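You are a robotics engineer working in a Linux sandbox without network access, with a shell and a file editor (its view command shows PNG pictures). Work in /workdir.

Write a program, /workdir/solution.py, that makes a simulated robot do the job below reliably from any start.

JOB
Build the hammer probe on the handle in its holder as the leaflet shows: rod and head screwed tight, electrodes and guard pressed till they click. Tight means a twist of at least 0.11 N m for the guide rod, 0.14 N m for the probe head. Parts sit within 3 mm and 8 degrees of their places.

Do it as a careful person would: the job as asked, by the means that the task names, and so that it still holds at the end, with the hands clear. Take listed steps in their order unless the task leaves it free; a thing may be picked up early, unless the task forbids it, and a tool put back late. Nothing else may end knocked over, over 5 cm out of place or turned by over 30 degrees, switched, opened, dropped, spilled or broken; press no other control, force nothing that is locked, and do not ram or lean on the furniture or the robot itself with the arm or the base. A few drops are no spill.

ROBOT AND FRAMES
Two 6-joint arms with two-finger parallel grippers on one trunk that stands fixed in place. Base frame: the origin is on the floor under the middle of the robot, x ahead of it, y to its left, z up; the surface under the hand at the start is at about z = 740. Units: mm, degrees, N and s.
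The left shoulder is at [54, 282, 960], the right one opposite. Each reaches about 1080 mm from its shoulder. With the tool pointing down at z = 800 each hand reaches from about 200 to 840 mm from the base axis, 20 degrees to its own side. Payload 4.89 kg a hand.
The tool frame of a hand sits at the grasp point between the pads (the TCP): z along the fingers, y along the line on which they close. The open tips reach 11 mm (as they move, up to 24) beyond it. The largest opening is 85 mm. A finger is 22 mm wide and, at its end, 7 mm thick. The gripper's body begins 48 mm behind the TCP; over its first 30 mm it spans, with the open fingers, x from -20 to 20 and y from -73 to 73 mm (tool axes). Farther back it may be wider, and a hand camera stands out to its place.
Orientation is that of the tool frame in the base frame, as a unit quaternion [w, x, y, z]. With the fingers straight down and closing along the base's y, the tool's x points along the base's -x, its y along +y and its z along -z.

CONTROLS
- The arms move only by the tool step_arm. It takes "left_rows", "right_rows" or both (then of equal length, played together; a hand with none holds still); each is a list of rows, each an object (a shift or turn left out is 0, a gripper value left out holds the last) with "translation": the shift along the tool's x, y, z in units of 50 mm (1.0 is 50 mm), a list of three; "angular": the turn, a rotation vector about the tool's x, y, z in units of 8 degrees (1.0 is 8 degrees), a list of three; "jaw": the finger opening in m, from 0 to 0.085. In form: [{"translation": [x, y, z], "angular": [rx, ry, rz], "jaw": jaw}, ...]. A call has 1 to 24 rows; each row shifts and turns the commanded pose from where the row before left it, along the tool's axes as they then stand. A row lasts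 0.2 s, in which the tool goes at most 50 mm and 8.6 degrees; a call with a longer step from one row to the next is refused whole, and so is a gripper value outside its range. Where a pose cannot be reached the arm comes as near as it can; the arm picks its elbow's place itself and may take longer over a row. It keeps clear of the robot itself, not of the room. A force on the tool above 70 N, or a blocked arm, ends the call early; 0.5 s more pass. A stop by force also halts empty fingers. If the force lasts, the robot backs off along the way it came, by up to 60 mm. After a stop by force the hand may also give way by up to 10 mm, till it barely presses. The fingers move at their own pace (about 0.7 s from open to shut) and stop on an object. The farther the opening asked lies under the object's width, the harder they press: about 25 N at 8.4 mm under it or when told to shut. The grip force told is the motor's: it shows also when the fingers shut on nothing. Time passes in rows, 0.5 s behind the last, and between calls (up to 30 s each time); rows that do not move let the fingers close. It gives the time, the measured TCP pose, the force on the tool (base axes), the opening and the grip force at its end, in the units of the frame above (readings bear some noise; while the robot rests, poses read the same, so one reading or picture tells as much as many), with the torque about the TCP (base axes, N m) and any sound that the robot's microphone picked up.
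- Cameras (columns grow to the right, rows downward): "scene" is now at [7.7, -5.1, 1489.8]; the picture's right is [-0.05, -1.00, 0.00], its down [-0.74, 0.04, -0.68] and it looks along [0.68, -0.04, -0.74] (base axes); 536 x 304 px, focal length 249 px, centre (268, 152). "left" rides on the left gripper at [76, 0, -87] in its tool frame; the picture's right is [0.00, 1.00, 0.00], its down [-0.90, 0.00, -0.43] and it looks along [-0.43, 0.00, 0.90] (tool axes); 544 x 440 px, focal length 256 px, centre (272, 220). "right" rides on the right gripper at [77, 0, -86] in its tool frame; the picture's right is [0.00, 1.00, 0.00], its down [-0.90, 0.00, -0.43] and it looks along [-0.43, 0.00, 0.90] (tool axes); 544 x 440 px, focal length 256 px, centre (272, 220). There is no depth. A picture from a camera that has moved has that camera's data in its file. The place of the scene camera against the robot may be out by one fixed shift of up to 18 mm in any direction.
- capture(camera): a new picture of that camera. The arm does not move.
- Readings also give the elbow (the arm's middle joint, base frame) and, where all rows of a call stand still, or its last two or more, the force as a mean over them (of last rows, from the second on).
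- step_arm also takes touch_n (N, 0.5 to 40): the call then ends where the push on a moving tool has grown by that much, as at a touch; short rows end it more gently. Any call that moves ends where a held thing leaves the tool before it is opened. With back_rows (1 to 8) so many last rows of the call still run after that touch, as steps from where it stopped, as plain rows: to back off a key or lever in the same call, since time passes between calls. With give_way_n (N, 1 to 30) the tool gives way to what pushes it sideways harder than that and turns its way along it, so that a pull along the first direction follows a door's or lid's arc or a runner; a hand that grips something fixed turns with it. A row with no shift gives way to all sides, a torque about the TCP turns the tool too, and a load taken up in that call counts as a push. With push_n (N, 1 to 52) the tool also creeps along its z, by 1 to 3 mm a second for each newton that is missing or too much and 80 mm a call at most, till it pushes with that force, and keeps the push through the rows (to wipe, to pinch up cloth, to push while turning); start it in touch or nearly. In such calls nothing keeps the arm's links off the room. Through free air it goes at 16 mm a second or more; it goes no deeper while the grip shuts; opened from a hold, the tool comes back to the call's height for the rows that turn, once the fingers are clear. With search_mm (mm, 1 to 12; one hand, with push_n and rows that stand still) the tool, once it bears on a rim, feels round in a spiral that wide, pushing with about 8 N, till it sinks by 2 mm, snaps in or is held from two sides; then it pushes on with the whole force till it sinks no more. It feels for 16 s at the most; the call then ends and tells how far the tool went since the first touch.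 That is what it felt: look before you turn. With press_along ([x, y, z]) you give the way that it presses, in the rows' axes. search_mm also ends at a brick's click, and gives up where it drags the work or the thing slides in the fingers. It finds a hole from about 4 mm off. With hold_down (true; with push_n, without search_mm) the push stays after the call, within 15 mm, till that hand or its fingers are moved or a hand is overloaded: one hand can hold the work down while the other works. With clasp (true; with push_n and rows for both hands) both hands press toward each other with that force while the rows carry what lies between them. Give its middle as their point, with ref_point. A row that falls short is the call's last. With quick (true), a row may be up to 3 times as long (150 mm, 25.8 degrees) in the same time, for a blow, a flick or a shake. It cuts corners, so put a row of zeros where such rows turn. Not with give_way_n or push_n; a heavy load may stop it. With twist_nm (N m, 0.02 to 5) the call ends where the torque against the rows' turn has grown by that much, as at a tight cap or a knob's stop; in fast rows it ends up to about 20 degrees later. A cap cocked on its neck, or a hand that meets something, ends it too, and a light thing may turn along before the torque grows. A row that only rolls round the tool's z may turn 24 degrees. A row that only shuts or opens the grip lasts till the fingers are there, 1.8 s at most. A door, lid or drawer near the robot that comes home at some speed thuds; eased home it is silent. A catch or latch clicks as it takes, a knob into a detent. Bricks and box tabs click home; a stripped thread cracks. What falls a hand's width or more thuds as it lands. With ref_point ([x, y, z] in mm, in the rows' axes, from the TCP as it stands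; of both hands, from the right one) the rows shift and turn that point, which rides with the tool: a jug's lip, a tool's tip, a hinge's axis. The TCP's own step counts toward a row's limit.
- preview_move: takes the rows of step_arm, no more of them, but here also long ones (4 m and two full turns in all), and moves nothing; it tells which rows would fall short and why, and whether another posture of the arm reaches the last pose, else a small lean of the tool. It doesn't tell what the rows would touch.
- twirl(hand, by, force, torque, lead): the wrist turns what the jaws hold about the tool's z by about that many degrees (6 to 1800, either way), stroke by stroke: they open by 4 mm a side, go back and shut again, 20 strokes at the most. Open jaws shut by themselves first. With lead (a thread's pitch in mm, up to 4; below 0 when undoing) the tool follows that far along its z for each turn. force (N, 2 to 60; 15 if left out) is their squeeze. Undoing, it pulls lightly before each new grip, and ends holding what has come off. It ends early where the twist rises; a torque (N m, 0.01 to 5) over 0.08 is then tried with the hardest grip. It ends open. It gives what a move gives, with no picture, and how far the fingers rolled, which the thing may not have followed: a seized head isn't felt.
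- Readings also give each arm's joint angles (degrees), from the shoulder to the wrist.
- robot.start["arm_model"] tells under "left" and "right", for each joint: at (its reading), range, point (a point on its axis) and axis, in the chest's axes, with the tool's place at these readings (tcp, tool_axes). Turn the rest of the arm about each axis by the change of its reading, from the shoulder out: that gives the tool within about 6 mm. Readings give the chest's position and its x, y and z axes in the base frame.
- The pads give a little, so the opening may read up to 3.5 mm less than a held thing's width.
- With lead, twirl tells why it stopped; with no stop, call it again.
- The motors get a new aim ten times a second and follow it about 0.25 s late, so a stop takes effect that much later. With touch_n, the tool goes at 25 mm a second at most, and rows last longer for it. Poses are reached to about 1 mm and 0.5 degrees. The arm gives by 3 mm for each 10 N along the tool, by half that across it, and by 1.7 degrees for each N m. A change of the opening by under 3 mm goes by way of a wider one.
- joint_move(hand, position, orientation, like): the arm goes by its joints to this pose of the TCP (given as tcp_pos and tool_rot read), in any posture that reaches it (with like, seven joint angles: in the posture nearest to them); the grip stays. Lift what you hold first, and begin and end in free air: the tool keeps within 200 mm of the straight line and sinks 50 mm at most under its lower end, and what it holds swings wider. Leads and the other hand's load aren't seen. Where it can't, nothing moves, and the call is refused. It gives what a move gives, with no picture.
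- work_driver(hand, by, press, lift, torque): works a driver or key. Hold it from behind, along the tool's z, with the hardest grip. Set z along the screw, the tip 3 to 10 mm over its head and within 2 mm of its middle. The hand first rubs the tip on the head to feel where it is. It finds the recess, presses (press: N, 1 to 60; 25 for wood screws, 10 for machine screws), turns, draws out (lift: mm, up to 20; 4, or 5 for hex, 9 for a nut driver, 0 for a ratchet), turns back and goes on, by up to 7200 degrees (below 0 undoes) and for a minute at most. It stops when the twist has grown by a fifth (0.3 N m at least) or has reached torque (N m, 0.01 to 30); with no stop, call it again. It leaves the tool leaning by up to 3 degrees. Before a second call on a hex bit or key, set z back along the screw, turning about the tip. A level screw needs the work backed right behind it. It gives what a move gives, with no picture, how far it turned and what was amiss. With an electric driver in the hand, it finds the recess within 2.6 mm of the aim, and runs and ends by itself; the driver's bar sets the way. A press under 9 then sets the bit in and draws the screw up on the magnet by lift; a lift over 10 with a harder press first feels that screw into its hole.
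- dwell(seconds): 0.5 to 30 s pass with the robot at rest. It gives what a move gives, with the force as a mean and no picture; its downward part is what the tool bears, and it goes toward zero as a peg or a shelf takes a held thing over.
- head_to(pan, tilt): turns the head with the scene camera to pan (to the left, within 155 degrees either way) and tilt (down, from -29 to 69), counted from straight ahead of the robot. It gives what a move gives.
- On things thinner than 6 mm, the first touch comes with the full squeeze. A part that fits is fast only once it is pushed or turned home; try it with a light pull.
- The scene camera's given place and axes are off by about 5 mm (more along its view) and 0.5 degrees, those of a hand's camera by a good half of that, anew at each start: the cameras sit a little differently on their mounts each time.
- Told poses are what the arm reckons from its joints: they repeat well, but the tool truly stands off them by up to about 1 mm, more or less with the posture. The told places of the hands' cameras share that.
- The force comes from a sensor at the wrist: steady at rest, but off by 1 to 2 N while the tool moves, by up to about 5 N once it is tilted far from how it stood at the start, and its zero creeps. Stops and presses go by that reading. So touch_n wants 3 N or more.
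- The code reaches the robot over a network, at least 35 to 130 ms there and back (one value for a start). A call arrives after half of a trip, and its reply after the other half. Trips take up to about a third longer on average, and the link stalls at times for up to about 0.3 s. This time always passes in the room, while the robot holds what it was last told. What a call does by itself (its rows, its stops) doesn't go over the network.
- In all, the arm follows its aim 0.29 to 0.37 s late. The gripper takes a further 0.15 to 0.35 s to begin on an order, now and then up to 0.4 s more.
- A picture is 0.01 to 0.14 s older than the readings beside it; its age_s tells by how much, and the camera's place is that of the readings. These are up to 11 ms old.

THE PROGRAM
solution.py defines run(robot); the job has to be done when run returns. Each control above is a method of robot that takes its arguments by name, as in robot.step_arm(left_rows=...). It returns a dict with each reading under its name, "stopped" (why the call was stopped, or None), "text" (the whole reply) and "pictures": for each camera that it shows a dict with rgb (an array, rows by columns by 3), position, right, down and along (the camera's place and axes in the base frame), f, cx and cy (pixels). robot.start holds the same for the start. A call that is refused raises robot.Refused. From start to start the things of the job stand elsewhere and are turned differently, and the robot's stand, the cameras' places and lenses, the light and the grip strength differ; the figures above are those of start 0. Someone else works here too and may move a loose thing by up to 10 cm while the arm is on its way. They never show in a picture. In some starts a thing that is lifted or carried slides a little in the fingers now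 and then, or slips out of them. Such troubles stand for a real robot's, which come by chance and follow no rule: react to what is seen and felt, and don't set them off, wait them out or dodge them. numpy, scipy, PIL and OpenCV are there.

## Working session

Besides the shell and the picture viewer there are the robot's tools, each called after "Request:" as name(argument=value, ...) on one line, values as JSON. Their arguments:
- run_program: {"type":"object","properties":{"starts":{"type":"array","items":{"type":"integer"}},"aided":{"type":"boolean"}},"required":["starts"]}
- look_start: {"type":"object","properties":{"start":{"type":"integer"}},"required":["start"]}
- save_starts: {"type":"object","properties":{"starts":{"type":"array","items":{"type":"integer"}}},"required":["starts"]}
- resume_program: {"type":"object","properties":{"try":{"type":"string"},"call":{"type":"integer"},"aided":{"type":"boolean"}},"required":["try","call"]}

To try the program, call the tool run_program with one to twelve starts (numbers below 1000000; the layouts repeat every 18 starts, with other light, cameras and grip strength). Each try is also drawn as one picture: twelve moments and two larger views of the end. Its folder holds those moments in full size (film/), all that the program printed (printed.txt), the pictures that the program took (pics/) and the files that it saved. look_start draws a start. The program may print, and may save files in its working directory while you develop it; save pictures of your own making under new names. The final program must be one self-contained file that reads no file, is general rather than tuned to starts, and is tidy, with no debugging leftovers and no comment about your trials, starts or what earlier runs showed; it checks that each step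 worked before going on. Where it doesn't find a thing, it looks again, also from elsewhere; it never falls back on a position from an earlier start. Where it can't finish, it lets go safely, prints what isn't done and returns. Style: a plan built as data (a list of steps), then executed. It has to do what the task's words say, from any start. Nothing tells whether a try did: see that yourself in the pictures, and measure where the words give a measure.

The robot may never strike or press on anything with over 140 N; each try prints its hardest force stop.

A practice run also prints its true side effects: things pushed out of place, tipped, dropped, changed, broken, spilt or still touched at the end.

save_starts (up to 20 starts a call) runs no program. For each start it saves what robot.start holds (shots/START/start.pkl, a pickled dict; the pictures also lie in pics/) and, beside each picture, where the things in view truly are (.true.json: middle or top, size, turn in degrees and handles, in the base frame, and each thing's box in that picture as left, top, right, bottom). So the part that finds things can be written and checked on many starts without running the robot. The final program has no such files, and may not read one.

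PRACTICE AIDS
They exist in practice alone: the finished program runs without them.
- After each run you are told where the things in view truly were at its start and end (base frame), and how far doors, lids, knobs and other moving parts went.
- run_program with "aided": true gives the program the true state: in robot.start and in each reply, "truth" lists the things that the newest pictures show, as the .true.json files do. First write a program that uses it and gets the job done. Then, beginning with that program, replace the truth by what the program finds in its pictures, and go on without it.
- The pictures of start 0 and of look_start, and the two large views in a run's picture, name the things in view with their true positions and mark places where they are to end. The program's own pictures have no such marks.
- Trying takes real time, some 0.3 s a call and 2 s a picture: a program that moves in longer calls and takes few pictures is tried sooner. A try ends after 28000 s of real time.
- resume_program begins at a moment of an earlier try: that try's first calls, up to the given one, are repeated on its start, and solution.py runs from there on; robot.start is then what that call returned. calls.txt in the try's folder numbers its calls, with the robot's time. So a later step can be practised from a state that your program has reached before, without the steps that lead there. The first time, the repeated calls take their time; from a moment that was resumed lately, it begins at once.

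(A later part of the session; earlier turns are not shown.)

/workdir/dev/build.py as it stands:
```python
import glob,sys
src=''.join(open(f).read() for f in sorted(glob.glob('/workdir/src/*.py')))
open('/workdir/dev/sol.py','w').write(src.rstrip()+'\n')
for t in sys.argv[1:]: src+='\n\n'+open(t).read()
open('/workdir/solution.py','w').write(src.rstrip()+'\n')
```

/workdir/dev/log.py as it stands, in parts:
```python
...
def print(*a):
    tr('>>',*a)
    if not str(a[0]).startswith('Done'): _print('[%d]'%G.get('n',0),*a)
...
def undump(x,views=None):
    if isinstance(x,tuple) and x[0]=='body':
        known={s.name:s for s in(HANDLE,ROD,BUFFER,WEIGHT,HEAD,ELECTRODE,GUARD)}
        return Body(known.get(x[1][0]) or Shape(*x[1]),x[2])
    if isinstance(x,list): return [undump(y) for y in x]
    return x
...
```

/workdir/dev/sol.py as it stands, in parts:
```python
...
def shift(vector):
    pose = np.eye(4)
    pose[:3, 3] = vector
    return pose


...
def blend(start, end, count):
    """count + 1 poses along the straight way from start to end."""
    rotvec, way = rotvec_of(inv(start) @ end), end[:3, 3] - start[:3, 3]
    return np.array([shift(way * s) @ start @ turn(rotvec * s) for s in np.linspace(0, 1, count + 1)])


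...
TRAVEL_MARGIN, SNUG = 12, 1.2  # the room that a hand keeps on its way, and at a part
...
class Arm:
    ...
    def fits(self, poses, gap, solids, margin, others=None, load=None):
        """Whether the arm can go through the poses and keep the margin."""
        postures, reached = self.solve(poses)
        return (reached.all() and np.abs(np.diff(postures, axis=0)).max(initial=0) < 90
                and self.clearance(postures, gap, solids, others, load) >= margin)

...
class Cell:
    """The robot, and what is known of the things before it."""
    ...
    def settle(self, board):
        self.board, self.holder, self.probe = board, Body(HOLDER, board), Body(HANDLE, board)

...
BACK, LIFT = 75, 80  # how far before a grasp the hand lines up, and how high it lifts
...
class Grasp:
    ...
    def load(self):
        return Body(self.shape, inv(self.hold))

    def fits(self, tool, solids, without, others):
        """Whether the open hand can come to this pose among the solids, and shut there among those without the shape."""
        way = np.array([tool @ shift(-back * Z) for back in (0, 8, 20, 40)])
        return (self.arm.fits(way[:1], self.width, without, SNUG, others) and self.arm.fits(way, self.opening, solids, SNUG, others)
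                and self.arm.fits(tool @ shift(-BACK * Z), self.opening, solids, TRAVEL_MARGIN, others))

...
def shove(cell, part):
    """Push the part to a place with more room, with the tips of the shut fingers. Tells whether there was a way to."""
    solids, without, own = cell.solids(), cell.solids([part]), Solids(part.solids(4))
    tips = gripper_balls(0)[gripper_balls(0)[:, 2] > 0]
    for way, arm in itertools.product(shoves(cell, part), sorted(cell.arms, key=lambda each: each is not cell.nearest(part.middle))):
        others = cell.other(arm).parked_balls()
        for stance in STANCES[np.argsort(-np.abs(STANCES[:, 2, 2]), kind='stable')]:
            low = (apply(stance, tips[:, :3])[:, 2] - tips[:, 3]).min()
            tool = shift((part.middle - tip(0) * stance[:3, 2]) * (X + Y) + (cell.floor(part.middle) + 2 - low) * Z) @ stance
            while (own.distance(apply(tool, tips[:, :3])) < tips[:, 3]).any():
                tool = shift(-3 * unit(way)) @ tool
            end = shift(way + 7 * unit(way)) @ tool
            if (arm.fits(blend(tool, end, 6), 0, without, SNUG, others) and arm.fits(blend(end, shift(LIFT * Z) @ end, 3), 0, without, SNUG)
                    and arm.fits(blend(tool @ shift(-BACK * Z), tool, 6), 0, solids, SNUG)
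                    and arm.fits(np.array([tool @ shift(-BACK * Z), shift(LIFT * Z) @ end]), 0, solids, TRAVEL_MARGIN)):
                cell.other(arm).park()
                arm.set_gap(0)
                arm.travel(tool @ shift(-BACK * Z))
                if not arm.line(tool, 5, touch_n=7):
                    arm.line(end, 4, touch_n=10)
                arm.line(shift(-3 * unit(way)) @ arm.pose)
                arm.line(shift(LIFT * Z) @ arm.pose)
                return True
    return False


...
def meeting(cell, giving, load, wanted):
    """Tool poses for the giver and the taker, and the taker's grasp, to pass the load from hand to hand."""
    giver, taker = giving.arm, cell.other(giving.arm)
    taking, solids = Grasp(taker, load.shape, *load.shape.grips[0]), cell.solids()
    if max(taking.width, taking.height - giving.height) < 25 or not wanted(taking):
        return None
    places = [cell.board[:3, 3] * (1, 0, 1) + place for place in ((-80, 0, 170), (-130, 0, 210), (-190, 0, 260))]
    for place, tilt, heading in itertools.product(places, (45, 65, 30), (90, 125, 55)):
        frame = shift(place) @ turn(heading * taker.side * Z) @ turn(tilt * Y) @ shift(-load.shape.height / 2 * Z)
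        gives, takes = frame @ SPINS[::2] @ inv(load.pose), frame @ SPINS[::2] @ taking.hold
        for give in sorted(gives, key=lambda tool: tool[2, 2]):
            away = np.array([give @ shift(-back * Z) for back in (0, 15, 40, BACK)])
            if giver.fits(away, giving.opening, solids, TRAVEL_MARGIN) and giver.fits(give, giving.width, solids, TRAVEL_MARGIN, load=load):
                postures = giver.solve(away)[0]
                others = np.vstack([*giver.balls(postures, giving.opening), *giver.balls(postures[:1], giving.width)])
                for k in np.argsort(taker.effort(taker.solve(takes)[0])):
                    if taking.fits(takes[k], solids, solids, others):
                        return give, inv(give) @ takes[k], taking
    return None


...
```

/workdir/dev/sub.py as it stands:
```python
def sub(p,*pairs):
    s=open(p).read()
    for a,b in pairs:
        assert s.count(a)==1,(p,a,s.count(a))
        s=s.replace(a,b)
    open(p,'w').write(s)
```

```bash
cd /workdir && cat > dev/mkres.py <<'EOF'
# writes a trailer that goes on from a recorded state: mkres.py run start call
import sys,pickle,base64
run,st,n=sys.argv[1:4]
d=pickle.load(open(f'/workdir/runs/{run}_start{st}/rec.pkl','rb'))
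s=d['states'][max(k for k in d['states'] if k<int(n))]
blob=base64.b64encode(pickle.dumps((s,d['start']['arm_model'],d['start']['chest position'],d['start']['chest axes']))).decode()
open('/workdir/dev/res.py','w').write(f'''
S,AM,CP,CA=pickle.loads(__import__('base64').b64decode({blob!r}))
PLAN=PLAN[S['step']:]
_ci=Cell.__init__
def _cinit(s,robot):
    robot.start=dict(robot.start); robot.start.setdefault('arm_model',AM)
    _ci(s,robot); s.settle(S['cell'][1]); s.probe=undump(S['cell'][2]); s.calibrated=True; s.setbacks=2
    for a,m in zip(s.arms,S['mounts']): a.mount=m
Cell.__init__=_cinit
''')
EOF
python dev/mkres.py 029 102 657 && python dev/build.py dev/log.py dev/res.py
```

```text
(no output)
```

Request:
resume_program(try="029_start102", call=657, aided=true)

```text
start 102: the program ran to its end; ended at 1343 s after 43 calls; force stops 0; side effects: none; picture: runs/030_start102/film.png
truly, at the start (base frame, mm): rubber buffer middle [519.0, 185.0, 755.0], turned 141.0 degrees; rubber buffer middle [790.0, 91.0, 755.0], turned 146.0 degrees; slide weight middle [599.0, 6.0, 780.0], turned 151.0 degrees; guide rod middle [589.0, 243.0, 771.0], turned 0.0 degrees; probe head middle [857.0, -164.0, 762.0], turned -97.0 degrees; electrode middle [562.0, 52.0, 771.0], turned 100.0 degrees; electrode middle [696.0, 149.0, 771.0], turned -162.0 degrees; electrode guard middle [815.0, 15.0, 777.0], turned 71.0 degrees; red long-sleeved top middle [750.0, 498.0, 768.0], its own corners (two of the hem, then the upper outer ends) [[763.0, 414.0, 744.0], [719.0, 423.0, 741.0], [677.0, 502.0, 755.0], [748.0, 558.0, 755.0]], the middle of its top edge [669.0, 519.0, 753.0], 15% lying open; folded teal t-shirt middle [623.0, -358.0, 771.0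], turned -89.0 degrees; folded teal t-shirt middle [617.0, -353.0, 750.0], turned -91.0 degrees; probe handle middle [710.0, 80.0, 788.0], turned -90.0 degrees; hammer probe parts board middle [680.0, 80.0, 761.0], turned -90.0 degrees
truly, at the end (base frame, mm): rubber buffer middle [710.0, 80.0, 920.0], turned 134.0 degrees; slide weight middle [710.0, 79.0, 883.0], turned 160.0 degrees; guide rod middle [710.0, 80.0, 884.0], turned 132.0 degrees; probe head middle [710.0, 80.0, 954.0], turned 128.0 degrees; electrode guard middle [710.0, 80.0, 983.0], turned 131.0 degrees; folded teal t-shirt middle [623.0, -358.0, 771.0], turned -89.0 degrees; folded teal t-shirt middle [617.0, -353.0, 750.0], turned -91.0 degrees; red long-sleeved top middle [750.0, 498.0, 768.0], its own corners (two of the hem, then the upper outer ends) [[763.0, 414.0, 744.0], [719.0, 423.0, 741.0], [677.0, 502.0, 755.0], [748.0, 558.0, 755.0]], the middle of its top edge [669.0, 519.0, 753.0], 15% lying open; probe handle middle [710.0, 80.0, 788.0], turned -90.0 degrees; yellow t-shirt middle [843.0, -345.0, 769.0], its own corners (two of the hem, then the upper outer ends) [[892.0, -365.0, 742.0], [826.0, -360.0, 741.0], [758.0, -366.0, 741.0], [909.0, -307.0, 741.0]], the middle of its top edge [789.0, -330.0, 762.0], 20% lying open
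[21] Setback (press the guard onto the head): the guard has to be put on anew
sim 1343 real 119 cpu 10 calls 43
```

```bash
cd /workdir && python dev/build.py && time timeout 570 dev/py dev/t_re.py examine 026 027 029 2>&1 | tail -30; awk 'length>135{print FILENAME": "FNR": "length}' src/*.py; python -m pyflakes solution.py 2>&1 | head
```

```text
026/67:842 electrode there 0 old 29.0(0.23) new -1.0 tilt -1
027/77:777 electrode there 0 old 28.1(0.23) new -1.0 tilt -1
027/81:200 buffer there 1 old 4.5(0.09) new 0.7 tilt 39
029/102:661 guard there 0 old 24.9(0.03) new 0.5 tilt 16
029/102:695 guard there 0 old 29.8(0.08) new 0.5 tilt 16
029/102:729 guard there 0 old 28.2(0.08) new 0.3 tilt 16
029/102:763 guard there 0 old 43.0(0.05) new 0.4 tilt 16
029/102:797 guard there 0 old 24.8(0.04) new 0.4 tilt 16
029/102:831 guard there 0 old 41.4(0.09) new 0.4 tilt 16
029/102:865 guard there 0 old 24.6(0.03) new 0.6 tilt 16
029/102:900 guard there 0 old 40.6(0.09) new 0.3 tilt 16
029/97:146 guide rod there 1 old 2.6(0.37) new 2.6 tilt 0
029/97:439 probe head there 1 old 2.5(0.51) new 2.6 tilt 0
403
src/60_grip.py: 132: 140
src/60_grip.py: 228: 140
python3.13: No module named pyflakes
real	2m19.914s
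user	4m25.220s
sys	0m2.854s
```

```bash
cd /workdir && cat > /tmp/p3.py <<'EOF'
import sys; sys.path.insert(0,'/workdir/dev')
from sub import sub
sub('/workdir/src/60_grip.py',
('''            if (arm.fits(blend(tool, end, 6), 0, without, SNUG, others) and arm.fits(blend(end, shift(LIFT * Z) @ end, 3), 0, without, SNUG)
''','''            if (arm.fits(blend(tool, end, 6), 0, without, SNUG, others)
                    and arm.fits(blend(end, shift(LIFT * Z) @ end, 3), 0, without, SNUG)
'''),
('''            if giver.fits(away, giving.opening, solids, TRAVEL_MARGIN) and giver.fits(give, giving.width, solids, TRAVEL_MARGIN, load=load):
''','''            if (giver.fits(away, giving.opening, solids, TRAVEL_MARGIN)
                    and giver.fits(give, giving.width, solids, TRAVEL_MARGIN, load=load)):
'''))
EOF
python /tmp/p3.py; python dev/build.py && awk 'length>135{print FNR": "length}' solution.py; python - <<'EOF'
import ast,collections,re
src=open('/workdir/solution.py').read(); t=ast.parse(src)
words=collections.Counter(re.findall(r'[A-Za-z_]\w*',src))
names=[]
for n in ast.walk(t):
    if isinstance(n,(ast.FunctionDef,ast.ClassDef)): names.append(n.name)
    if isinstance(n,ast.Name) and isinstance(n.ctx,ast.Store): names.append(n.id)
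    if isinstance(n,(ast.Import,ast.ImportFrom)): names+=[a.asname or a.name for a in n.names]
print('used once:',[n for n in set(names) if words[n]<2])
print([l for l in src.splitlines() if re.search(r'open\(|pickle|truth|print\(|sleep',l)])
EOF
wc -l solution.py; rm -rf dev/src_v7; cp -r src dev/src_v7; cmp solution.py dev/sol.py && echo same
```

```text
used once: []
["            print('Done:', steps.pop(0).text)", "            print(f'Setback ({steps[0].text}): {trouble}')", "            print(f'Setback (clear the hands): {trouble}')", "        print('Not done:', step.text)"]
1696 solution.py
same
```

```bash
cd /workdir && time timeout 570 dev/py dev/t_plan.py 2>&1 | tail -22 | cut -c1-200
```

```text
0 sim 650 calls 301 cpu 14 rod:l90@69 HAND_OVER rod:r han:l50 rod:r span24 rod:r50@25 buf:l wei:l buf:r hea:l han:r50 hea:l ele:l ele:r gua:l24
1 sim 656 calls 300 cpu 14 rod:l90@69 HAND_OVER rod:r han:l50 rod:r span24 rod:r50@25 buf:l wei:l buf:r hea:r han:l50 hea:r ele:l ele:r gua:r
2 sim 666 calls 304 cpu 13 rod:l-90@69 HAND_OVER rod:r han:l50 rod:r span24 rod:r50@25 buf:r wei:l buf:l hea:r han:l50 hea:r ele:r gua:r
3 sim 670 calls 305 cpu 15 rod:l90@69 HAND_OVER rod:r han:l50 rod:r span24 rod:r50@25 buf:r wei:l buf:l hea:r han:l50 hea:r ele:r gua:r
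4 sim 638 calls 297 cpu 14 rod:l90@69 HAND_OVER rod:r han:l50 rod:r span24 rod:r50@25 buf:r wei:l buf:r hea:l han:r42 hea:l ele:r gua:r
5 sim 643 calls 294 cpu 12 rod:l90@69 HAND_OVER rod:r han:l50 rod:r span24 rod:r50@25 buf:l wei:l12 buf:r hea:r han:l50 hea:r ele:r gua:r
6 sim 659 calls 304 cpu 14 rod:l-90@69 HAND_OVER rod:r han:l50 rod:r span24 rod:r50@25 buf:l wei:l buf:r hea:l han:r50 hea:l ele:l ele:r gua:l
7 sim 638 calls 291 cpu 13 rod:l90@69 HAND_OVER rod:r han:l50 rod:r span24 rod:r50@25 buf:r24@8 wei:l buf:r hea:r han:l50 hea:r ele:r gua:r
8 sim 649 calls 293 cpu 14 rod:l90@69 HAND_OVER rod:r han:l50 rod:r span24 rod:r50@25 buf:l wei:l12 buf:r hea:r han:l50 hea:r ele:r gua:r
9 sim 655 calls 303 cpu 15 rod:l90@69 HAND_OVER rod:r han:l50 rod:r span24 rod:r50@25 buf:l-36 wei:l buf:r hea:r han:l50 hea:r ele:r gua:r
10 sim 652 calls 304 cpu 16 rod:l90@69 HAND_OVER rod:r han:l50 rod:r span24 rod:r50@25 buf:r wei:l buf:r hea:r han:l50 hea:r ele:r gua:r
11 sim 682 calls 315 cpu 22 rod:l90@69 HAND_OVER rod:r han:l50 rod:r span24 rod:r50@25 buf:r wei:l buf:l hea:r12 SET_DOWN hea:r han:l50 hea:r ele:r ele:l gua:r
12 sim 687 calls 320 cpu 22 rod:l-90@69 HAND_OVER rod:r han:l50 rod:r span24 rod:r50@25 buf:l wei:l buf:l hea:r24@11 SET_DOWN hea:r han:l50 hea:r ele:l12 ele:l gua:r
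13 sim 671 calls 306 cpu 16 rod:l90@69 HAND_OVER rod:r han:l50 rod:r span24 rod:r50@25 buf:r12 wei:l buf:l hea:l han:r50 hea:l ele:l24 ele:r gua:r
14 sim 690 calls 318 cpu 19 rod:l90@69 HAND_OVER rod:r han:l50 rod:r span24 rod:r50@25 buf:r wei:l buf:l hea:r12 SET_DOWN hea:r han:l50 hea:r ele:l12 ele:l gua:r
15 sim 686 calls 317 cpu 19 rod:l90@69 HAND_OVER rod:r han:l50 rod:r span24 rod:r50@25 buf:r wei:l buf:l hea:l24@11 SET_DOWN hea:r han:l50 hea:r ele:r gua:r
16 sim 645 calls 293 cpu 14 rod:l90@69 HAND_OVER rod:r han:l50 rod:r span24 rod:r50@25 buf:r-12o wei:l buf:r hea:l han:r50 hea:l ele:r gua:r
17 sim 664 calls 300 cpu 13 rod:l-90@69 HAND_OVER rod:r han:l50 rod:r span24 rod:r50@25 buf:l wei:l buf:r hea:l han:r50 hea:l ele:r12 ele:l gua:l
real	2m29.638s
user	4m48.896s
sys	0m0.566s
```

Request:
run_program(starts=[106,107,108,109,110,111,112,113,114,115,116,117], aided=false)

```text
start 106: the program ran to its end; ended at 775 s after 461 calls; force stops 0; side effects: none; picture: runs/031_start106/film.png
truly, at the start (base frame, mm): rubber buffer middle [667.0, -143.0, 755.0], turned -155.0 degrees; rubber buffer middle [879.0, -38.0, 746.0], turned 93.0 degrees; slide weight middle [513.0, 168.0, 780.0], turned 154.0 degrees; guide rod middle [589.0, 143.0, 771.0], turned 0.0 degrees; probe head middle [842.0, 15.0, 763.0], turned 100.0 degrees; electrode middle [615.0, -110.0, 771.0], turned -55.0 degrees; electrode middle [696.0, -217.0, 771.0], turned -46.0 degrees; electrode guard middle [840.0, -302.0, 777.0], turned -7.0 degrees; folded teal t-shirt middle [623.0, -458.0, 771.0], turned -89.0 degrees; folded teal t-shirt middle [616.0, -453.0, 750.0], turned -91.0 degrees; yellow t-shirt middle [843.0, -445.0, 769.0], its own corners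 (two of the hem, then the upper outer ends) [[892.0, -465.0, 742.0], [826.0, -460.0, 741.0], [758.0, -466.0, 741.0], [909.0, -407.0, 741.0]], the middle of its top edge [789.0, -430.0, 762.0], 20% lying open; probe handle middle [710.0, -20.0, 788.0], turned -90.0 degrees; hammer probe parts board middle [680.0, -20.0, 761.0], turned -90.0 degrees; red long-sleeved top middle [750.0, 398.0, 768.0], its own corners (two of the hem, then the upper outer ends) [[763.0, 314.0, 744.0], [719.0, 323.0, 741.0], [677.0, 402.0, 755.0], [748.0, 458.0, 755.0]], the middle of its top edge [669.0, 419.0, 753.0], 15% lying open
truly, at the end (base frame, mm): rubber buffer middle [711.0, -20.0, 846.0], turned -137.0 degrees; rubber buffer middle [711.0, -20.0, 920.0], turned 120.0 degrees; slide weight middle [710.0, -20.0, 883.0], turned 134.0 degrees; guide rod middle [711.0, -20.0, 884.0], turned 71.0 degrees; probe head middle [711.0, -20.0, 954.0], turned -17.0 degrees; electrode middle [723.0, -24.0, 982.0], turned -57.0 degrees; electrode middle [699.0, -16.0, 982.0], turned -35.0 degrees; electrode guard middle [711.0, -20.0, 983.0], turned 21.0 degrees; folded teal t-shirt middle [623.0, -458.0, 771.0], turned -89.0 degrees; folded teal t-shirt middle [616.0, -453.0, 750.0], turned -91.0 degrees; red long-sleeved top middle [750.0, 398.0, 768.0], its own corners (two of the hem, then the upper outer ends) [[763.0, 314.0, 744.0], [719.0, 323.0, 741.0], [677.0, 402.0, 755.0], [748.0, 458.0, 755.0]], the middle of its top edge [669.0, 419.0, 753.0], 15% lying open
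Done: screw the guide rod into the handle
Done: slide the first buffer onto the rod
Done: slide the weight onto the rod
Done: slide the second buffer onto the rod
Done: screw the probe head onto the rod
Done: press the first electrode into the head
Done: press the second electrode into the head
Done: press the guard onto the head

start 107: the program ran to its end; ended at 796 s after 462 calls; force stops 0; side effects: none; picture: runs/031_start107/film.png
truly, at the start (base frame, mm): rubber buffer middle [604.0, 20.0, 755.0], turned -118.0 degrees; rubber buffer middle [503.0, -33.0, 752.0], turned -95.0 degrees; slide weight middle [648.0, 343.0, 780.0], turned -147.0 degrees; guide rod middle [589.0, 293.0, 771.0], turned 0.0 degrees; probe head middle [789.0, 74.0, 763.0], turned 45.0 degrees; electrode middle [841.0, -29.0, 771.0], turned 57.0 degrees; electrode middle [493.0, 211.0, 762.0], turned -28.0 degrees; electrode guard middle [673.0, 204.0, 777.0], turned 30.0 degrees; folded teal t-shirt middle [623.0, -308.0, 771.0], turned -89.0 degrees; probe handle middle [710.0, 130.0, 788.0], turned -90.0 degrees; folded teal t-shirt middle [617.0, -302.0, 750.0], turned -91.0 degrees; hammer probe parts board middle [680.0, 130.0, 761.0], turned -90.0 degrees; red long-sleeved top middle [750.0, 548.0, 768.0], its own corners (two of the hem, then the upper outer ends) [[763.0, 464.0, 744.0], [719.0, 473.0, 741.0], [677.0, 552.0, 755.0], [748.0, 608.0, 755.0]], the middle of its top edge [669.0, 569.0, 753.0], 15% lying open
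truly, at the end (base frame, mm): rubber buffer middle [711.0, 130.0, 920.0], turned -94.0 degrees; slide weight middle [711.0, 131.0, 883.0], turned -167.0 degrees; guide rod middle [710.0, 130.0, 884.0], turned 82.0 degrees; probe head middle [710.0, 130.0, 954.0], turned 176.0 degrees; electrode guard middle [710.0, 130.0, 983.0], turned 24.0 degrees; folded teal t-shirt middle [623.0, -308.0, 771.0], turned -89.0 degrees; folded teal t-shirt middle [617.0, -302.0, 750.0], turned -91.0 degrees; red long-sleeved top middle [750.0, 548.0, 768.0], its own corners (two of the hem, then the upper outer ends) [[763.0, 464.0, 744.0], [719.0, 473.0, 741.0], [677.0, 552.0, 755.0], [748.0, 608.0, 755.0]], the middle of its top edge [669.0, 569.0, 753.0], 15% lying open; probe handle middle [710.0, 130.0, 788.0], turned -93.0 degrees; hammer probe parts board middle [680.0, 130.0, 761.0], turned -90.0 degrees
Done: screw the guide rod into the handle
Done: slide the first buffer onto the rod
Done: slide the weight onto the rod
Done: slide the second buffer onto the rod
Done: screw the probe head onto the rod
Done: press the first electrode into the head
Done: press the second electrode into the head
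Done: press the guard onto the head

start 108: the program ran to its end; ended at 824 s after 496 calls; force stops 0; side effects: none; picture: runs/031_start108/film.png
truly, at the start (base frame, mm): rubber buffer middle [520.0, 53.0, 755.0], turned -22.0 degrees; rubber buffer middle [744.0, -243.0, 755.0], turned -27.0 degrees; slide weight middle [783.0, 93.0, 780.0], turned 144.0 degrees; guide rod middle [589.0, 193.0, 771.0], turned 0.0 degrees; probe head middle [763.0, 162.0, 763.0], turned 96.0 degrees; electrode middle [800.0, 27.0, 771.0], turned 33.0 degrees; electrode middle [588.0, -78.0, 771.0], turned 41.0 degrees; electrode guard middle [864.0, 56.0, 774.0], turned -30.0 degrees; folded teal t-shirt middle [623.0, -408.0, 771.0], turned -89.0 degrees; probe handle middle [710.0, 30.0, 788.0], turned -90.0 degrees; red long-sleeved top middle [750.0, 448.0, 768.0], its own corners (two of the hem, then the upper outer ends) [[763.0, 364.0, 744.0], [719.0, 373.0, 741.0], [677.0, 452.0, 755.0], [748.0, 508.0, 755.0]], the middle of its top edge [669.0, 469.0, 753.0], 15% lying open; folded teal t-shirt middle [617.0, -403.0, 750.0], turned -91.0 degrees; hammer probe parts board middle [680.0, 30.0, 761.0], turned -90.0 degrees; yellow t-shirt middle [843.0, -395.0, 769.0], its own corners (two of the hem, then the upper outer ends) [[892.0, -415.0, 742.0], [826.0, -410.0, 741.0], [758.0, -416.0, 741.0], [909.0, -357.0, 741.0]], the middle of its top edge [789.0, -380.0, 762.0], 20% lying open
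truly, at the end (base frame, mm): rubber buffer middle [709.0, 30.0, 920.0], turned -16.0 degrees; slide weight middle [710.0, 30.0, 883.0], turned 140.0 degrees; guide rod middle [710.0, 30.0, 884.0], turned 68.0 degrees; probe head middle [710.0, 30.0, 954.0], turned -154.0 degrees; electrode guard middle [710.0, 30.0, 983.0], turned -18.0 degrees; folded teal t-shirt middle [623.0, -408.0, 771.0], turned -89.0 degrees; folded teal t-shirt middle [617.0, -403.0, 750.0], turned -91.0 degrees; red long-sleeved top middle [750.0, 448.0, 768.0], its own corners (two of the hem, then the upper outer ends) [[763.0, 364.0, 744.0], [719.0, 373.0, 741.0], [677.0, 452.0, 755.0], [748.0, 508.0, 755.0]], the middle of its top edge [669.0, 469.0, 753.0], 15% lying open; yellow t-shirt middle [843.0, -395.0, 769.0], its own corners (two of the hem, then the upper outer ends) [[892.0, -415.0, 742.0], [826.0, -410.0, 741.0], [758.0, -416.0, 741.0], [909.0, -357.0, 741.0]], the middle of its top edge [789.0, -380.0, 762.0], 20% lying open
Done: screw the guide rod into the handle
Done: slide the first buffer onto the rod
Done: slide the weight onto the rod
Done: slide the second buffer onto the rod
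Done: screw the probe head onto the rod
Done: press the first electrode into the head
Done: press the second electrode into the head
Done: press the guard onto the head

start 109: the program ran to its end; ended at 832 s after 461 calls; force stops 0; side effects: none; picture: runs/031_start109/film.png
truly, at the start (base frame, mm): rubber buffer middle [725.0, 215.0, 755.0], turned -51.0 degrees; rubber buffer middle [569.0, -195.0, 755.0], turned -140.0 degrees; slide weight middle [841.0, 123.0, 780.0], turned 118.0 degrees; guide rod middle [639.0, 143.0, 771.0], turned 0.0 degrees; probe head middle [789.0, -177.0, 763.0], turned 86.0 degrees; electrode middle [771.0, 69.0, 771.0], turned 175.0 degrees; electrode middle [906.0, -274.0, 762.0], turned 129.0 degrees; electrode guard middle [696.0, -119.0, 777.0], turned 101.0 degrees; folded teal t-shirt middle [673.0, -458.0, 771.0], turned -89.0 degrees; folded teal t-shirt middle [666.0, -453.0, 750.0], turned -91.0 degrees; probe handle middle [760.0, -20.0, 788.0], turned -90.0 degrees; hammer probe parts board middle [730.0, -20.0, 761.0], turned -90.0 degrees; yellow t-shirt middle [893.0, -445.0, 769.0], its own corners (two of the hem, then the upper outer ends) [[942.0, -465.0, 742.0], [876.0, -460.0, 741.0], [808.0, -466.0, 741.0], [959.0, -407.0, 741.0]], the middle of its top edge [839.0, -430.0, 762.0], 20% lying open
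truly, at the end (base frame, mm): rubber buffer middle [760.0, -20.0, 920.0], turned -121.0 degrees; slide weight middle [761.0, -20.0, 883.0], turned 106.0 degrees; probe head middle [761.0, -20.0, 954.0], turned 143.0 degrees; electrode middle [771.0, -28.0, 982.0], turned 169.0 degrees; electrode middle [751.0, -13.0, 982.0], turned 100.0 degrees; electrode guard middle [761.0, -20.0, 983.0], turned 110.0 degrees; folded teal t-shirt middle [673.0, -458.0, 771.0], turned -89.0 degrees; folded teal t-shirt middle [666.0, -453.0, 750.0], turned -91.0 degrees; red long-sleeved top middle [800.0, 398.0, 768.0], its own corners (two of the hem, then the upper outer ends) [[813.0, 314.0, 744.0], [769.0, 323.0, 741.0], [727.0, 402.0, 755.0], [798.0, 458.0, 755.0]], the middle of its top edge [719.0, 419.0, 753.0], 15% lying open
Done: screw the guide rod into the handle
Done: slide the first buffer onto the rod
Done: slide the weight onto the rod
Done: slide the second buffer onto the rod
Done: screw the probe head onto the rod
Done: press the first electrode into the head
Setback (press the second electrode into the head): the electrode slipped out of the right hand
Done: press the second electrode into the head
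Done: press the guard onto the head

start 110: the program ran to its end; ended at 873 s after 467 calls; force stops 0; side effects: none; picture: runs/031_start110/film.png
truly, at the start (base frame, mm): rubber buffer middle [682.0, 262.0, 755.0], turned 149.0 degrees; rubber buffer middle [836.0, -27.0, 755.0], turned 33.0 degrees; slide weight middle [598.0, 37.0, 780.0], turned 86.0 degrees; guide rod middle [589.0, 243.0, 771.0], turned 0.0 degrees; probe head middle [740.0, -97.0, 763.0], turned -4.0 degrees; electrode middle [556.0, -114.0, 771.0], turned 146.0 degrees; electrode middle [569.0, -56.0, 771.0], turned 111.0 degrees; electrode guard middle [498.0, -112.0, 775.0], turned 82.0 degrees; probe handle middle [710.0, 80.0, 788.0], turned -90.0 degrees; hammer probe parts board middle [680.0, 80.0, 761.0], turned -90.0 degrees; folded teal t-shirt middle [623.0, -358.0, 771.0], turned -89.0 degrees; red long-sleeved top middle [750.0, 498.0, 768.0], its own corners (two of the hem, then the upper outer ends) [[763.0, 414.0, 744.0], [719.0, 423.0, 741.0], [677.0, 502.0, 755.0], [748.0, 558.0, 755.0]], the middle of its top edge [669.0, 519.0, 753.0], 15% lying open; folded teal t-shirt middle [617.0, -353.0, 750.0], turned -91.0 degrees
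truly, at the end (base frame, mm): rubber buffer middle [710.0, 80.0, 920.0], turned 134.0 degrees; rubber buffer middle [710.0, 81.0, 846.0], turned 35.0 degrees; slide weight middle [710.0, 80.0, 883.0], turned 87.0 degrees; guide rod middle [710.0, 80.0, 884.0], turned 88.0 degrees; probe head middle [710.0, 80.0, 954.0], turned 135.0 degrees; electrode guard middle [710.0, 80.0, 983.0], turned 81.0 degrees; folded teal t-shirt middle [623.0, -358.0, 771.0], turned -89.0 degrees; folded teal t-shirt middle [617.0, -353.0, 750.0], turned -91.0 degrees; red long-sleeved top middle [750.0, 498.0, 768.0], its own corners (two of the hem, then the upper outer ends) [[763.0, 414.0, 744.0], [719.0, 423.0, 741.0], [677.0, 502.0, 755.0], [748.0, 558.0, 755.0]], the middle of its top edge [669.0, 519.0, 753.0], 15% lying open; yellow t-shirt middle [843.0, -345.0, 769.0], its own corners (two of the hem, then the upper outer ends) [[892.0, -365.0, 742.0], [826.0, -360.0, 741.0], [758.0, -366.0, 741.0], [909.0, -307.0, 741.0]], the middle of its top edge [789.0, -330.0, 762.0], 20% lying open; probe handle middle [710.0, 80.0, 788.0], turned -89.0 degrees
Done: screw the guide rod into the handle
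Setback (slide the first buffer onto the rod): the buffer has moved
Done: slide the first buffer onto the rod
Done: slide the weight onto the rod
Done: slide the second buffer onto the rod
Done: screw the probe head onto the rod
Done: press the first electrode into the head
Done: press the second electrode into the head
Done: press the guard onto the head

start 111: the program ran to its end; ended at 1095 s after 606 calls; force stops 0; side effects: none; picture: runs/031_start111/film.png
truly, at the start (base frame, mm): rubber buffer middle [672.0, -22.0, 755.0], turned -80.0 degrees; slide weight middle [729.0, 170.0, 780.0], turned 110.0 degrees; guide rod middle [589.0, 43.0, 771.0], turned 0.0 degrees; probe head middle [885.0, -207.0, 754.0], turned 131.0 degrees; electrode middle [726.0, -420.0, 771.0], turned 103.0 degrees; electrode middle [792.0, -151.0, 771.0], turned -33.0 degrees; electrode guard middle [612.0, -158.0, 777.0], turned 145.0 degrees; red long-sleeved top middle [750.0, 298.0, 768.0], its own corners (two of the hem, then the upper outer ends) [[763.0, 214.0, 744.0], [719.0, 223.0, 741.0], [677.0, 302.0, 755.0], [748.0, 358.0, 755.0]], the middle of its top edge [669.0, 319.0, 753.0], 15% lying open; probe handle middle [710.0, -120.0, 788.0], turned -90.0 degrees; hammer probe parts board middle [680.0, -120.0, 761.0], turned -90.0 degrees; folded teal t-shirt middle [623.0, -558.0, 771.0], turned -89.0 degrees; folded teal t-shirt middle [616.0, -553.0, 750.0], turned -91.0 degrees
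truly, at the end (base frame, mm): rubber buffer middle [709.0, -120.0, 846.0], turned -97.0 degrees; rubber buffer middle [709.0, -120.0, 920.0], turned -75.0 degrees; slide weight middle [709.0, -120.0, 883.0], turned 80.0 degrees; guide rod middle [709.0, -120.0, 884.0], turned 72.0 degrees; probe head middle [709.0, -120.0, 954.0], turned -60.0 degrees; electrode middle [703.0, -109.0, 982.0], turned -68.0 degrees; electrode middle [716.0, -131.0, 982.0], turned -33.0 degrees; electrode guard middle [709.0, -120.0, 983.0], turned 145.0 degrees; folded teal t-shirt middle [623.0, -558.0, 771.0], turned -89.0 degrees; folded teal t-shirt middle [616.0, -553.0, 750.0], turned -91.0 degrees; red long-sleeved top middle [750.0, 298.0, 768.0], its own corners (two of the hem, then the upper outer ends) [[763.0, 214.0, 744.0], [719.0, 223.0, 741.0], [677.0, 302.0, 755.0], [748.0, 358.0, 755.0]], the middle of its top edge [669.0, 319.0, 753.0], 15% lying open; probe handle middle [709.0, -120.0, 788.0], turned -89.0 degrees; hammer probe parts board middle [680.0, -120.0, 761.0], turned -90.0 degrees
Done: screw the guide rod into the handle
Done: slide the first buffer onto the rod
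Setback (slide the weight onto the rod): the slide weight has shifted in the hand
Setback (slide the weight onto the rod): the slide weight slipped out of the right hand
Done: slide the weight onto the rod
Setback (slide the second buffer onto the rod): the buffer slipped out of the left hand
Done: slide the second buffer onto the rod
Done: screw the probe head onto the rod
Done: press the first electrode into the head
Setback (press the second electrode into the head): the electrode slipped out of the right hand
Done: press the second electrode into the head
Done: press the guard onto the head

start 112: the program ran to its end; ended at 709 s after 422 calls; force stops 0; side effects: none; picture: runs/031_start112/film.png
truly, at the start (base frame, mm): rubber buffer middle [567.0, -153.0, 755.0], turned -44.0 degrees; rubber buffer middle [792.0, -43.0, 755.0], turned 40.0 degrees; slide weight middle [679.0, 124.0, 780.0], turned 50.0 degrees; guide rod middle [589.0, 143.0, 771.0], turned 0.0 degrees; probe head middle [823.0, 149.0, 763.0], turned 100.0 degrees; electrode middle [779.0, -140.0, 771.0], turned 110.0 degrees; electrode middle [692.0, -167.0, 771.0], turned 46.0 degrees; electrode guard middle [583.0, -46.0, 777.0], turned -36.0 degrees; red long-sleeved top middle [750.0, 398.0, 768.0], its own corners (two of the hem, then the upper outer ends) [[763.0, 314.0, 744.0], [719.0, 323.0, 741.0], [677.0, 402.0, 755.0], [748.0, 458.0, 755.0]], the middle of its top edge [669.0, 419.0, 753.0], 15% lying open; probe handle middle [710.0, -20.0, 788.0], turned -90.0 degrees; hammer probe parts board middle [680.0, -20.0, 761.0], turned -90.0 degrees; folded teal t-shirt middle [623.0, -458.0, 771.0], turned -89.0 degrees; folded teal t-shirt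 middle [616.0, -453.0, 750.0], turned -91.0 degrees
truly, at the end (base frame, mm): rubber buffer middle [710.0, -20.0, 920.0], turned -31.0 degrees; rubber buffer middle [710.0, -21.0, 846.0], turned 8.0 degrees; slide weight middle [710.0, -20.0, 883.0], turned 34.0 degrees; guide rod middle [710.0, -20.0, 884.0], turned 68.0 degrees; probe head middle [710.0, -20.0, 954.0], turned -151.0 degrees; electrode middle [721.0, -14.0, 982.0], turned 125.0 degrees; electrode middle [699.0, -27.0, 982.0], turned 57.0 degrees; electrode guard middle [710.0, -20.0, 983.0], turned -38.0 degrees; folded teal t-shirt middle [623.0, -458.0, 771.0], turned -89.0 degrees; folded teal t-shirt middle [616.0, -453.0, 750.0], turned -91.0 degrees; red long-sleeved top middle [750.0, 398.0, 768.0], its own corners (two of the hem, then the upper outer ends) [[763.0, 314.0, 744.0], [719.0, 323.0, 741.0], [677.0, 402.0, 755.0], [748.0, 458.0, 755.0]], the middle of its top edge [669.0, 419.0, 753.0], 15% lying open
Done: screw the guide rod into the handle
Done: slide the first buffer onto the rod
Done: slide the weight onto the rod
Done: slide the second buffer onto the rod
Done: screw the probe head onto the rod
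Done: press the first electrode into the head
Done: press the second electrode into the head
Done: press the guard onto the head

start 113: the program ran to its end; ended at 805 s after 439 calls; force stops 0; side effects: none; picture: runs/031_start113/film.png
truly, at the start (base frame, mm): rubber buffer middle [595.0, 14.0, 755.0], turned 179.0 degrees; rubber buffer middle [575.0, -219.0, 755.0], turned -139.0 degrees; slide weight middle [933.0, 116.0, 771.0], turned 40.0 degrees; guide rod middle [639.0, 143.0, 771.0], turned 0.0 degrees; probe head middle [771.0, -172.0, 763.0], turned 89.0 degrees; electrode middle [897.0, -85.0, 771.0], turned 21.0 degrees; electrode middle [657.0, -295.0, 771.0], turned 81.0 degrees; electrode guard middle [627.0, -154.0, 777.0], turned 144.0 degrees; folded teal t-shirt middle [673.0, -458.0, 771.0], turned -89.0 degrees; folded teal t-shirt middle [666.0, -453.0, 750.0], turned -91.0 degrees; probe handle middle [760.0, -20.0, 788.0], turned -90.0 degrees
truly, at the end (base frame, mm): rubber buffer middle [760.0, -20.0, 846.0], turned -178.0 degrees; rubber buffer middle [758.0, -20.0, 920.0], turned -126.0 degrees; slide weight middle [759.0, -20.0, 883.0], turned 56.0 degrees; guide rod middle [759.0, -20.0, 884.0], turned 72.0 degrees; probe head middle [759.0, -20.0, 954.0], turned -60.0 degrees; electrode middle [765.0, -31.0, 982.0], turned 50.0 degrees; electrode middle [753.0, -9.0, 982.0], turned 95.0 degrees; electrode guard middle [759.0, -20.0, 983.0], turned 158.0 degrees; folded teal t-shirt middle [673.0, -458.0, 771.0], turned -89.0 degrees; folded teal t-shirt middle [666.0, -453.0, 750.0], turned -91.0 degrees; red long-sleeved top middle [800.0, 398.0, 768.0], its own corners (two of the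 hem, then the upper outer ends) [[813.0, 314.0, 744.0], [769.0, 323.0, 741.0], [727.0, 402.0, 755.0], [798.0, 458.0, 755.0]], the middle of its top edge [719.0, 419.0, 753.0], 15% lying open
Done: screw the guide rod into the handle
Done: slide the first buffer onto the rod
Done: slide the weight onto the rod
Done: slide the second buffer onto the rod
Done: screw the probe head onto the rod
Done: press the first electrode into the head
Done: press the second electrode into the head
Done: press the guard onto the head

start 114: the program ran to its end; ended at 800 s after 446 calls; force stops 0; side effects: none; picture: runs/031_start114/film.png
truly, at the start (base frame, mm): rubber buffer middle [642.0, -18.0, 755.0], turned -163.0 degrees; rubber buffer middle [802.0, 6.0, 755.0], turned -173.0 degrees; slide weight middle [801.0, 265.0, 780.0], turned 150.0 degrees; guide rod middle [589.0, 243.0, 771.0], turned 0.0 degrees; probe head middle [533.0, 1.0, 763.0], turned 83.0 degrees; electrode middle [584.0, 92.0, 771.0], turned 94.0 degrees; electrode middle [810.0, -202.0, 771.0], turned 43.0 degrees; electrode guard middle [630.0, 66.0, 777.0], turned -94.0 degrees; probe handle middle [710.0, 80.0, 788.0], turned -90.0 degrees; hammer probe parts board middle [680.0, 80.0, 761.0], turned -90.0 degrees; folded teal t-shirt middle [623.0, -358.0, 771.0], turned -89.0 degrees; folded teal t-shirt middle [617.0, -353.0, 750.0], turned -91.0 degrees; red long-sleeved top middle [750.0, 498.0, 768.0], its own corners (two of the hem, then the upper outer ends) [[763.0, 414.0, 744.0], [719.0, 423.0, 741.0], [677.0, 502.0, 755.0], [748.0, 558.0, 755.0]], the middle of its top edge [669.0, 519.0, 753.0], 15% lying open; yellow t-shirt middle [843.0, -345.0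, 769.0], its own corners (two of the hem, then the upper outer ends) [[892.0, -365.0, 742.0], [826.0, -360.0, 741.0], [758.0, -366.0, 741.0], [909.0, -307.0, 741.0]], the middle of its top edge [789.0, -330.0, 762.0], 20% lying open
truly, at the end (base frame, mm): rubber buffer middle [711.0, 80.0, 920.0], turned -168.0 degrees; slide weight middle [711.0, 79.0, 883.0], turned 134.0 degrees; guide rod middle [711.0, 80.0, 884.0], turned 88.0 degrees; probe head middle [711.0, 80.0, 954.0], turned -107.0 degrees; electrode guard middle [711.0, 80.0, 983.0], turned -95.0 degrees; folded teal t-shirt middle [623.0, -358.0, 771.0], turned -89.0 degrees; folded teal t-shirt middle [617.0, -353.0, 750.0], turned -91.0 degrees; red long-sleeved top middle [750.0, 498.0, 768.0], its own corners (two of the hem, then the upper outer ends) [[763.0, 414.0, 744.0], [719.0, 423.0, 741.0], [677.0, 502.0, 755.0], [748.0, 558.0, 755.0]], the middle of its top edge [669.0, 519.0, 753.0], 15% lying open; yellow t-shirt middle [843.0, -345.0, 769.0], its own corners (two of the hem, then the upper outer ends) [[892.0, -365.0, 742.0], [826.0, -360.0, 741.0], [758.0, -366.0, 741.0], [909.0, -307.0, 741.0]], the middle of its top edge [789.0, -330.0, 762.0], 20% lying open; probe handle middle [711.0, 80.0, 788.0], turned -91.0 degrees
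Done: screw the guide rod into the handle
Done: slide the first buffer onto the rod
Done: slide the weight onto the rod
Done: slide the second buffer onto the rod
Done: screw the probe head onto the rod
Done: press the first electrode into the head
Done: press the second electrode into the head
Done: press the guard onto the head

start 115: the program ran to its end; ended at 726 s after 421 calls; force stops 0; side effects: none; picture: runs/031_start115/film.png
truly, at the start (base frame, mm): rubber buffer middle [857.0, -148.0, 752.0], turned -23.0 degrees; rubber buffer middle [819.0, -291.0, 755.0], turned -60.0 degrees; slide weight middle [530.0, 59.0, 780.0], turned -121.0 degrees; guide rod middle [589.0, 143.0, 771.0], turned 0.0 degrees; probe head middle [841.0, -24.0, 763.0], turned 160.0 degrees; electrode middle [501.0, -110.0, 762.0], turned 78.0 degrees; electrode middle [603.0, -99.0, 771.0], turned 157.0 degrees; electrode guard middle [757.0, -208.0, 777.0], turned 30.0 degrees; folded teal t-shirt middle [623.0, -458.0, 771.0], turned -89.0 degrees; folded teal t-shirt middle [616.0, -453.0, 750.0], turned -91.0 degrees; probe handle middle [710.0, -20.0, 788.0], turned -90.0 degrees; red long-sleeved top middle [750.0, 398.0, 768.0], its own corners (two of the hem, then the upper outer ends) [[763.0, 314.0, 744.0], [719.0, 323.0, 741.0], [677.0, 402.0, 755.0], [748.0, 458.0, 755.0]], the middle of its top edge [669.0, 419.0, 753.0], 15% lying open; hammer probe parts board middle [680.0, -20.0, 761.0], turned -90.0 degrees; yellow t-shirt middle [843.0, -445.0, 769.0], its own corners (two of the hem, then the upper outer ends) [[892.0, -465.0, 742.0], [826.0, -460.0, 741.0], [758.0, -466.0, 741.0], [909.0, -407.0, 741.0]], the middle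 of its top edge [789.0, -430.0, 762.0], 20% lying open
truly, at the end (base frame, mm): rubber buffer middle [711.0, -20.0, 846.0], turned -43.0 degrees; rubber buffer middle [710.0, -20.0, 920.0], turned -45.0 degrees; slide weight middle [711.0, -20.0, 883.0], turned -120.0 degrees; guide rod middle [711.0, -20.0, 884.0], turned 72.0 degrees; probe head middle [711.0, -20.0, 954.0], turned 45.0 degrees; electrode middle [702.0, -29.0, 982.0], turned 33.0 degrees; electrode middle [720.0, -11.0, 982.0], turned 155.0 degrees; electrode guard middle [711.0, -20.0, 983.0], turned 44.0 degrees; folded teal t-shirt middle [623.0, -458.0, 771.0], turned -89.0 degrees; folded teal t-shirt middle [616.0, -453.0, 750.0], turned -91.0 degrees; red long-sleeved top middle [750.0, 398.0, 768.0], its own corners (two of the hem, then the upper outer ends) [[763.0, 314.0, 744.0], [719.0, 323.0, 741.0], [677.0, 402.0, 755.0], [748.0, 458.0, 755.0]], the middle of its top edge [669.0, 419.0, 753.0], 15% lying open
Done: screw the guide rod into the handle
Done: slide the first buffer onto the rod
Done: slide the weight onto the rod
Done: slide the second buffer onto the rod
Done: screw the probe head onto the rod
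Done: press the first electrode into the head
Done: press the second electrode into the head
Done: press the guard onto the head

start 116: the program ran to its end; ended at 820 s after 461 calls; force stops 0; side effects: none; picture: runs/031_start116/film.png
truly, at the start (base frame, mm): rubber buffer middle [708.0, 155.0, 755.0], turned 78.0 degrees; rubber buffer middle [675.0, -352.0, 755.0], turned -41.0 degrees; slide weight middle [822.0, 161.0, 780.0], turned -56.0 degrees; guide rod middle [639.0, 93.0, 771.0], turned 0.0 degrees; probe head middle [542.0, -150.0, 760.0], turned -102.0 degrees; electrode middle [799.0, -160.0, 771.0], turned 123.0 degrees; electrode middle [657.0, -166.0, 771.0], turned 65.0 degrees; electrode guard middle [666.0, -25.0, 777.0], turned 14.0 degrees; probe handle middle [760.0, -70.0, 788.0], turned -90.0 degrees; hammer probe parts board middle [730.0, -70.0, 761.0], turned -90.0 degrees; folded teal t-shirt middle [673.0, -508.0, 771.0], turned -89.0 degrees; folded teal t-shirt middle [666.0, -503.0, 750.0], turned -91.0 degrees; red long-sleeved top middle [800.0, 348.0, 768.0], its own corners (two of the hem, then the upper outer ends) [[813.0, 264.0, 744.0], [769.0, 273.0, 741.0], [727.0, 352.0, 755.0], [798.0, 408.0, 755.0]], the middle of its top edge [719.0, 369.0, 753.0], 15% lying open; yellow t-shirt middle [893.0, -495.0, 769.0], its own corners (two of the hem, then the upper outer ends) [[942.0, -515.0, 742.0], [876.0, -510.0, 741.0], [808.0, -516.0, 741.0], [959.0, -457.0, 741.0]], the middle of its top edge [839.0, -480.0, 762.0], 20% lying open
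truly, at the end (base frame, mm): rubber buffer middle [760.0, -70.0, 920.0], turned -27.0 degrees; slide weight middle [761.0, -70.0, 883.0], turned -85.0 degrees; probe head middle [760.0, -70.0, 954.0], turned 134.0 degrees; electrode middle [769.0, -79.0, 982.0], turned 123.0 degrees; electrode middle [752.0, -61.0, 982.0], turned 66.0 degrees; electrode guard middle [760.0, -70.0, 983.0], turned 11.0 degrees; folded teal t-shirt middle [673.0, -508.0, 771.0], turned -89.0 degrees; folded teal t-shirt middle [666.0, -503.0, 750.0], turned -91.0 degrees; red long-sleeved top middle [800.0, 348.0, 768.0], its own corners (two of the hem, then the upper outer ends) [[813.0, 264.0, 744.0], [769.0, 273.0, 741.0], [727.0, 352.0, 755.0], [798.0, 408.0, 755.0]], the middle of its top edge [719.0, 369.0, 753.0], 15% lying open
Done: screw the guide rod into the handle
Setback (slide the first buffer onto the rod): the buffer slipped out of the right hand
Done: slide the first buffer onto the rod
Done: slide the weight onto the rod
Done: slide the second buffer onto the rod
Done: screw the probe head onto the rod
Done: press the first electrode into the head
Done: press the second electrode into the head
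Done: press the guard onto the head

start 117: the program ran to its end; ended at 809 s after 429 calls; force stops 0; side effects: none; picture: runs/031_start117/film.png
truly, at the start (base frame, mm): rubber buffer middle [506.0, 33.0, 753.0], turned -56.0 degrees; rubber buffer middle [525.0, -213.0, 755.0], turned -60.0 degrees; slide weight middle [683.0, 150.0, 780.0], turned -40.0 degrees; guide rod middle [589.0, 93.0, 771.0], turned 0.0 degrees; probe head middle [828.0, -127.0, 763.0], turned -164.0 degrees; electrode middle [825.0, -306.0, 771.0], turned 31.0 degrees; electrode middle [524.0, -150.0, 771.0], turned -130.0 degrees; electrode guard middle [758.0, -357.0, 777.0], turned -107.0 degrees; red long-sleeved top middle [750.0, 348.0, 768.0], its own corners (two of the hem, then the upper outer ends) [[763.0, 264.0, 744.0], [719.0, 273.0, 741.0], [677.0, 352.0, 755.0], [748.0, 408.0, 755.0]], the middle of its top edge [669.0, 369.0, 753.0], 15% lying open; probe handle middle [710.0, -70.0, 788.0], turned -90.0 degrees; folded teal t-shirt middle [623.0, -508.0, 771.0], turned -89.0 degrees; hammer probe parts board middle [680.0, -70.0, 761.0], turned -90.0 degrees; folded teal t-shirt middle [616.0, -503.0, 750.0], turned -91.0 degrees; yellow t-shirt middle [843.0, -495.0, 769.0], its own corners (two of the hem, then the upper outer ends) [[892.0, -515.0, 742.0], [826.0, -510.0, 741.0], [758.0, -516.0, 741.0], [909.0, -457.0, 741.0]], the middle of its top edge [789.0, -480.0, 762.0], 20% lying open
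truly, at the end (base frame, mm): rubber buffer middle [711.0, -70.0, 846.0], turned 33.0 degrees; rubber buffer middle [711.0, -70.0, 920.0], turned -48.0 degrees; slide weight middle [711.0, -71.0, 883.0], turned -59.0 degrees; guide rod middle [711.0, -70.0, 884.0], turned 75.0 degrees; probe head middle [711.0, -70.0, 954.0], turned -104.0 degrees; electrode middle [708.0, -83.0, 982.0], turned 34.0 degrees; electrode middle [714.0, -58.0, 982.0], turned -129.0 degrees; electrode guard middle [711.0, -70.0, 983.0], turned -78.0 degrees; folded teal t-shirt middle [623.0, -508.0, 771.0], turned -89.0 degrees; folded teal t-shirt middle [616.0, -503.0, 750.0], turned -91.0 degrees; red long-sleeved top middle [750.0, 348.0, 768.0], its own corners (two of the hem, then the upper outer ends) [[763.0, 264.0, 744.0], [719.0, 273.0, 741.0], [677.0, 352.0, 755.0], [748.0, 408.0, 755.0]], the middle of its top edge [669.0, 369.0, 753.0], 15% lying open
Done: screw the guide rod into the handle
Done: slide the first buffer onto the rod
Done: slide the weight onto the rod
Done: slide the second buffer onto the rod
Done: screw the probe head onto the rod
Done: press the first electrode into the head
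Done: press the second electrode into the head
Done: press the guard onto the head
```

```bash
cd /workdir && ls runs/031_start107 runs/031_start107/film && ls runs/031_start107/pics | tail -8 && python -c "
from PIL import Image
import glob
for f in sorted(glob.glob('runs/031_start107/film/*'))[-3:]+['runs/031_start107/film.png']: print(f,Image.open(f).size)"
```

```text
runs/031_start107:
calls.txt
film
film.png
pics
printed.txt
solution.py

runs/031_start107/film:
00_0s.png
01_26s.png
02_80s.png
03_108s.png
04_138s.png
05_200s.png
06_249s.png
07_344s.png
08_428s.png
09_536s.png
10_735s.png
11_796s.png
497_left.json
497_left.png
498_right.json
498_right.png
507_left.json
507_left.png
510_left.json
510_left.png
runs/031_start107/film/09_536s.png (640, 400)
runs/031_start107/film/10_735s.png (640, 400)
runs/031_start107/film/11_796s.png (640, 400)
runs/031_start107/film.png (1280, 1000)
```

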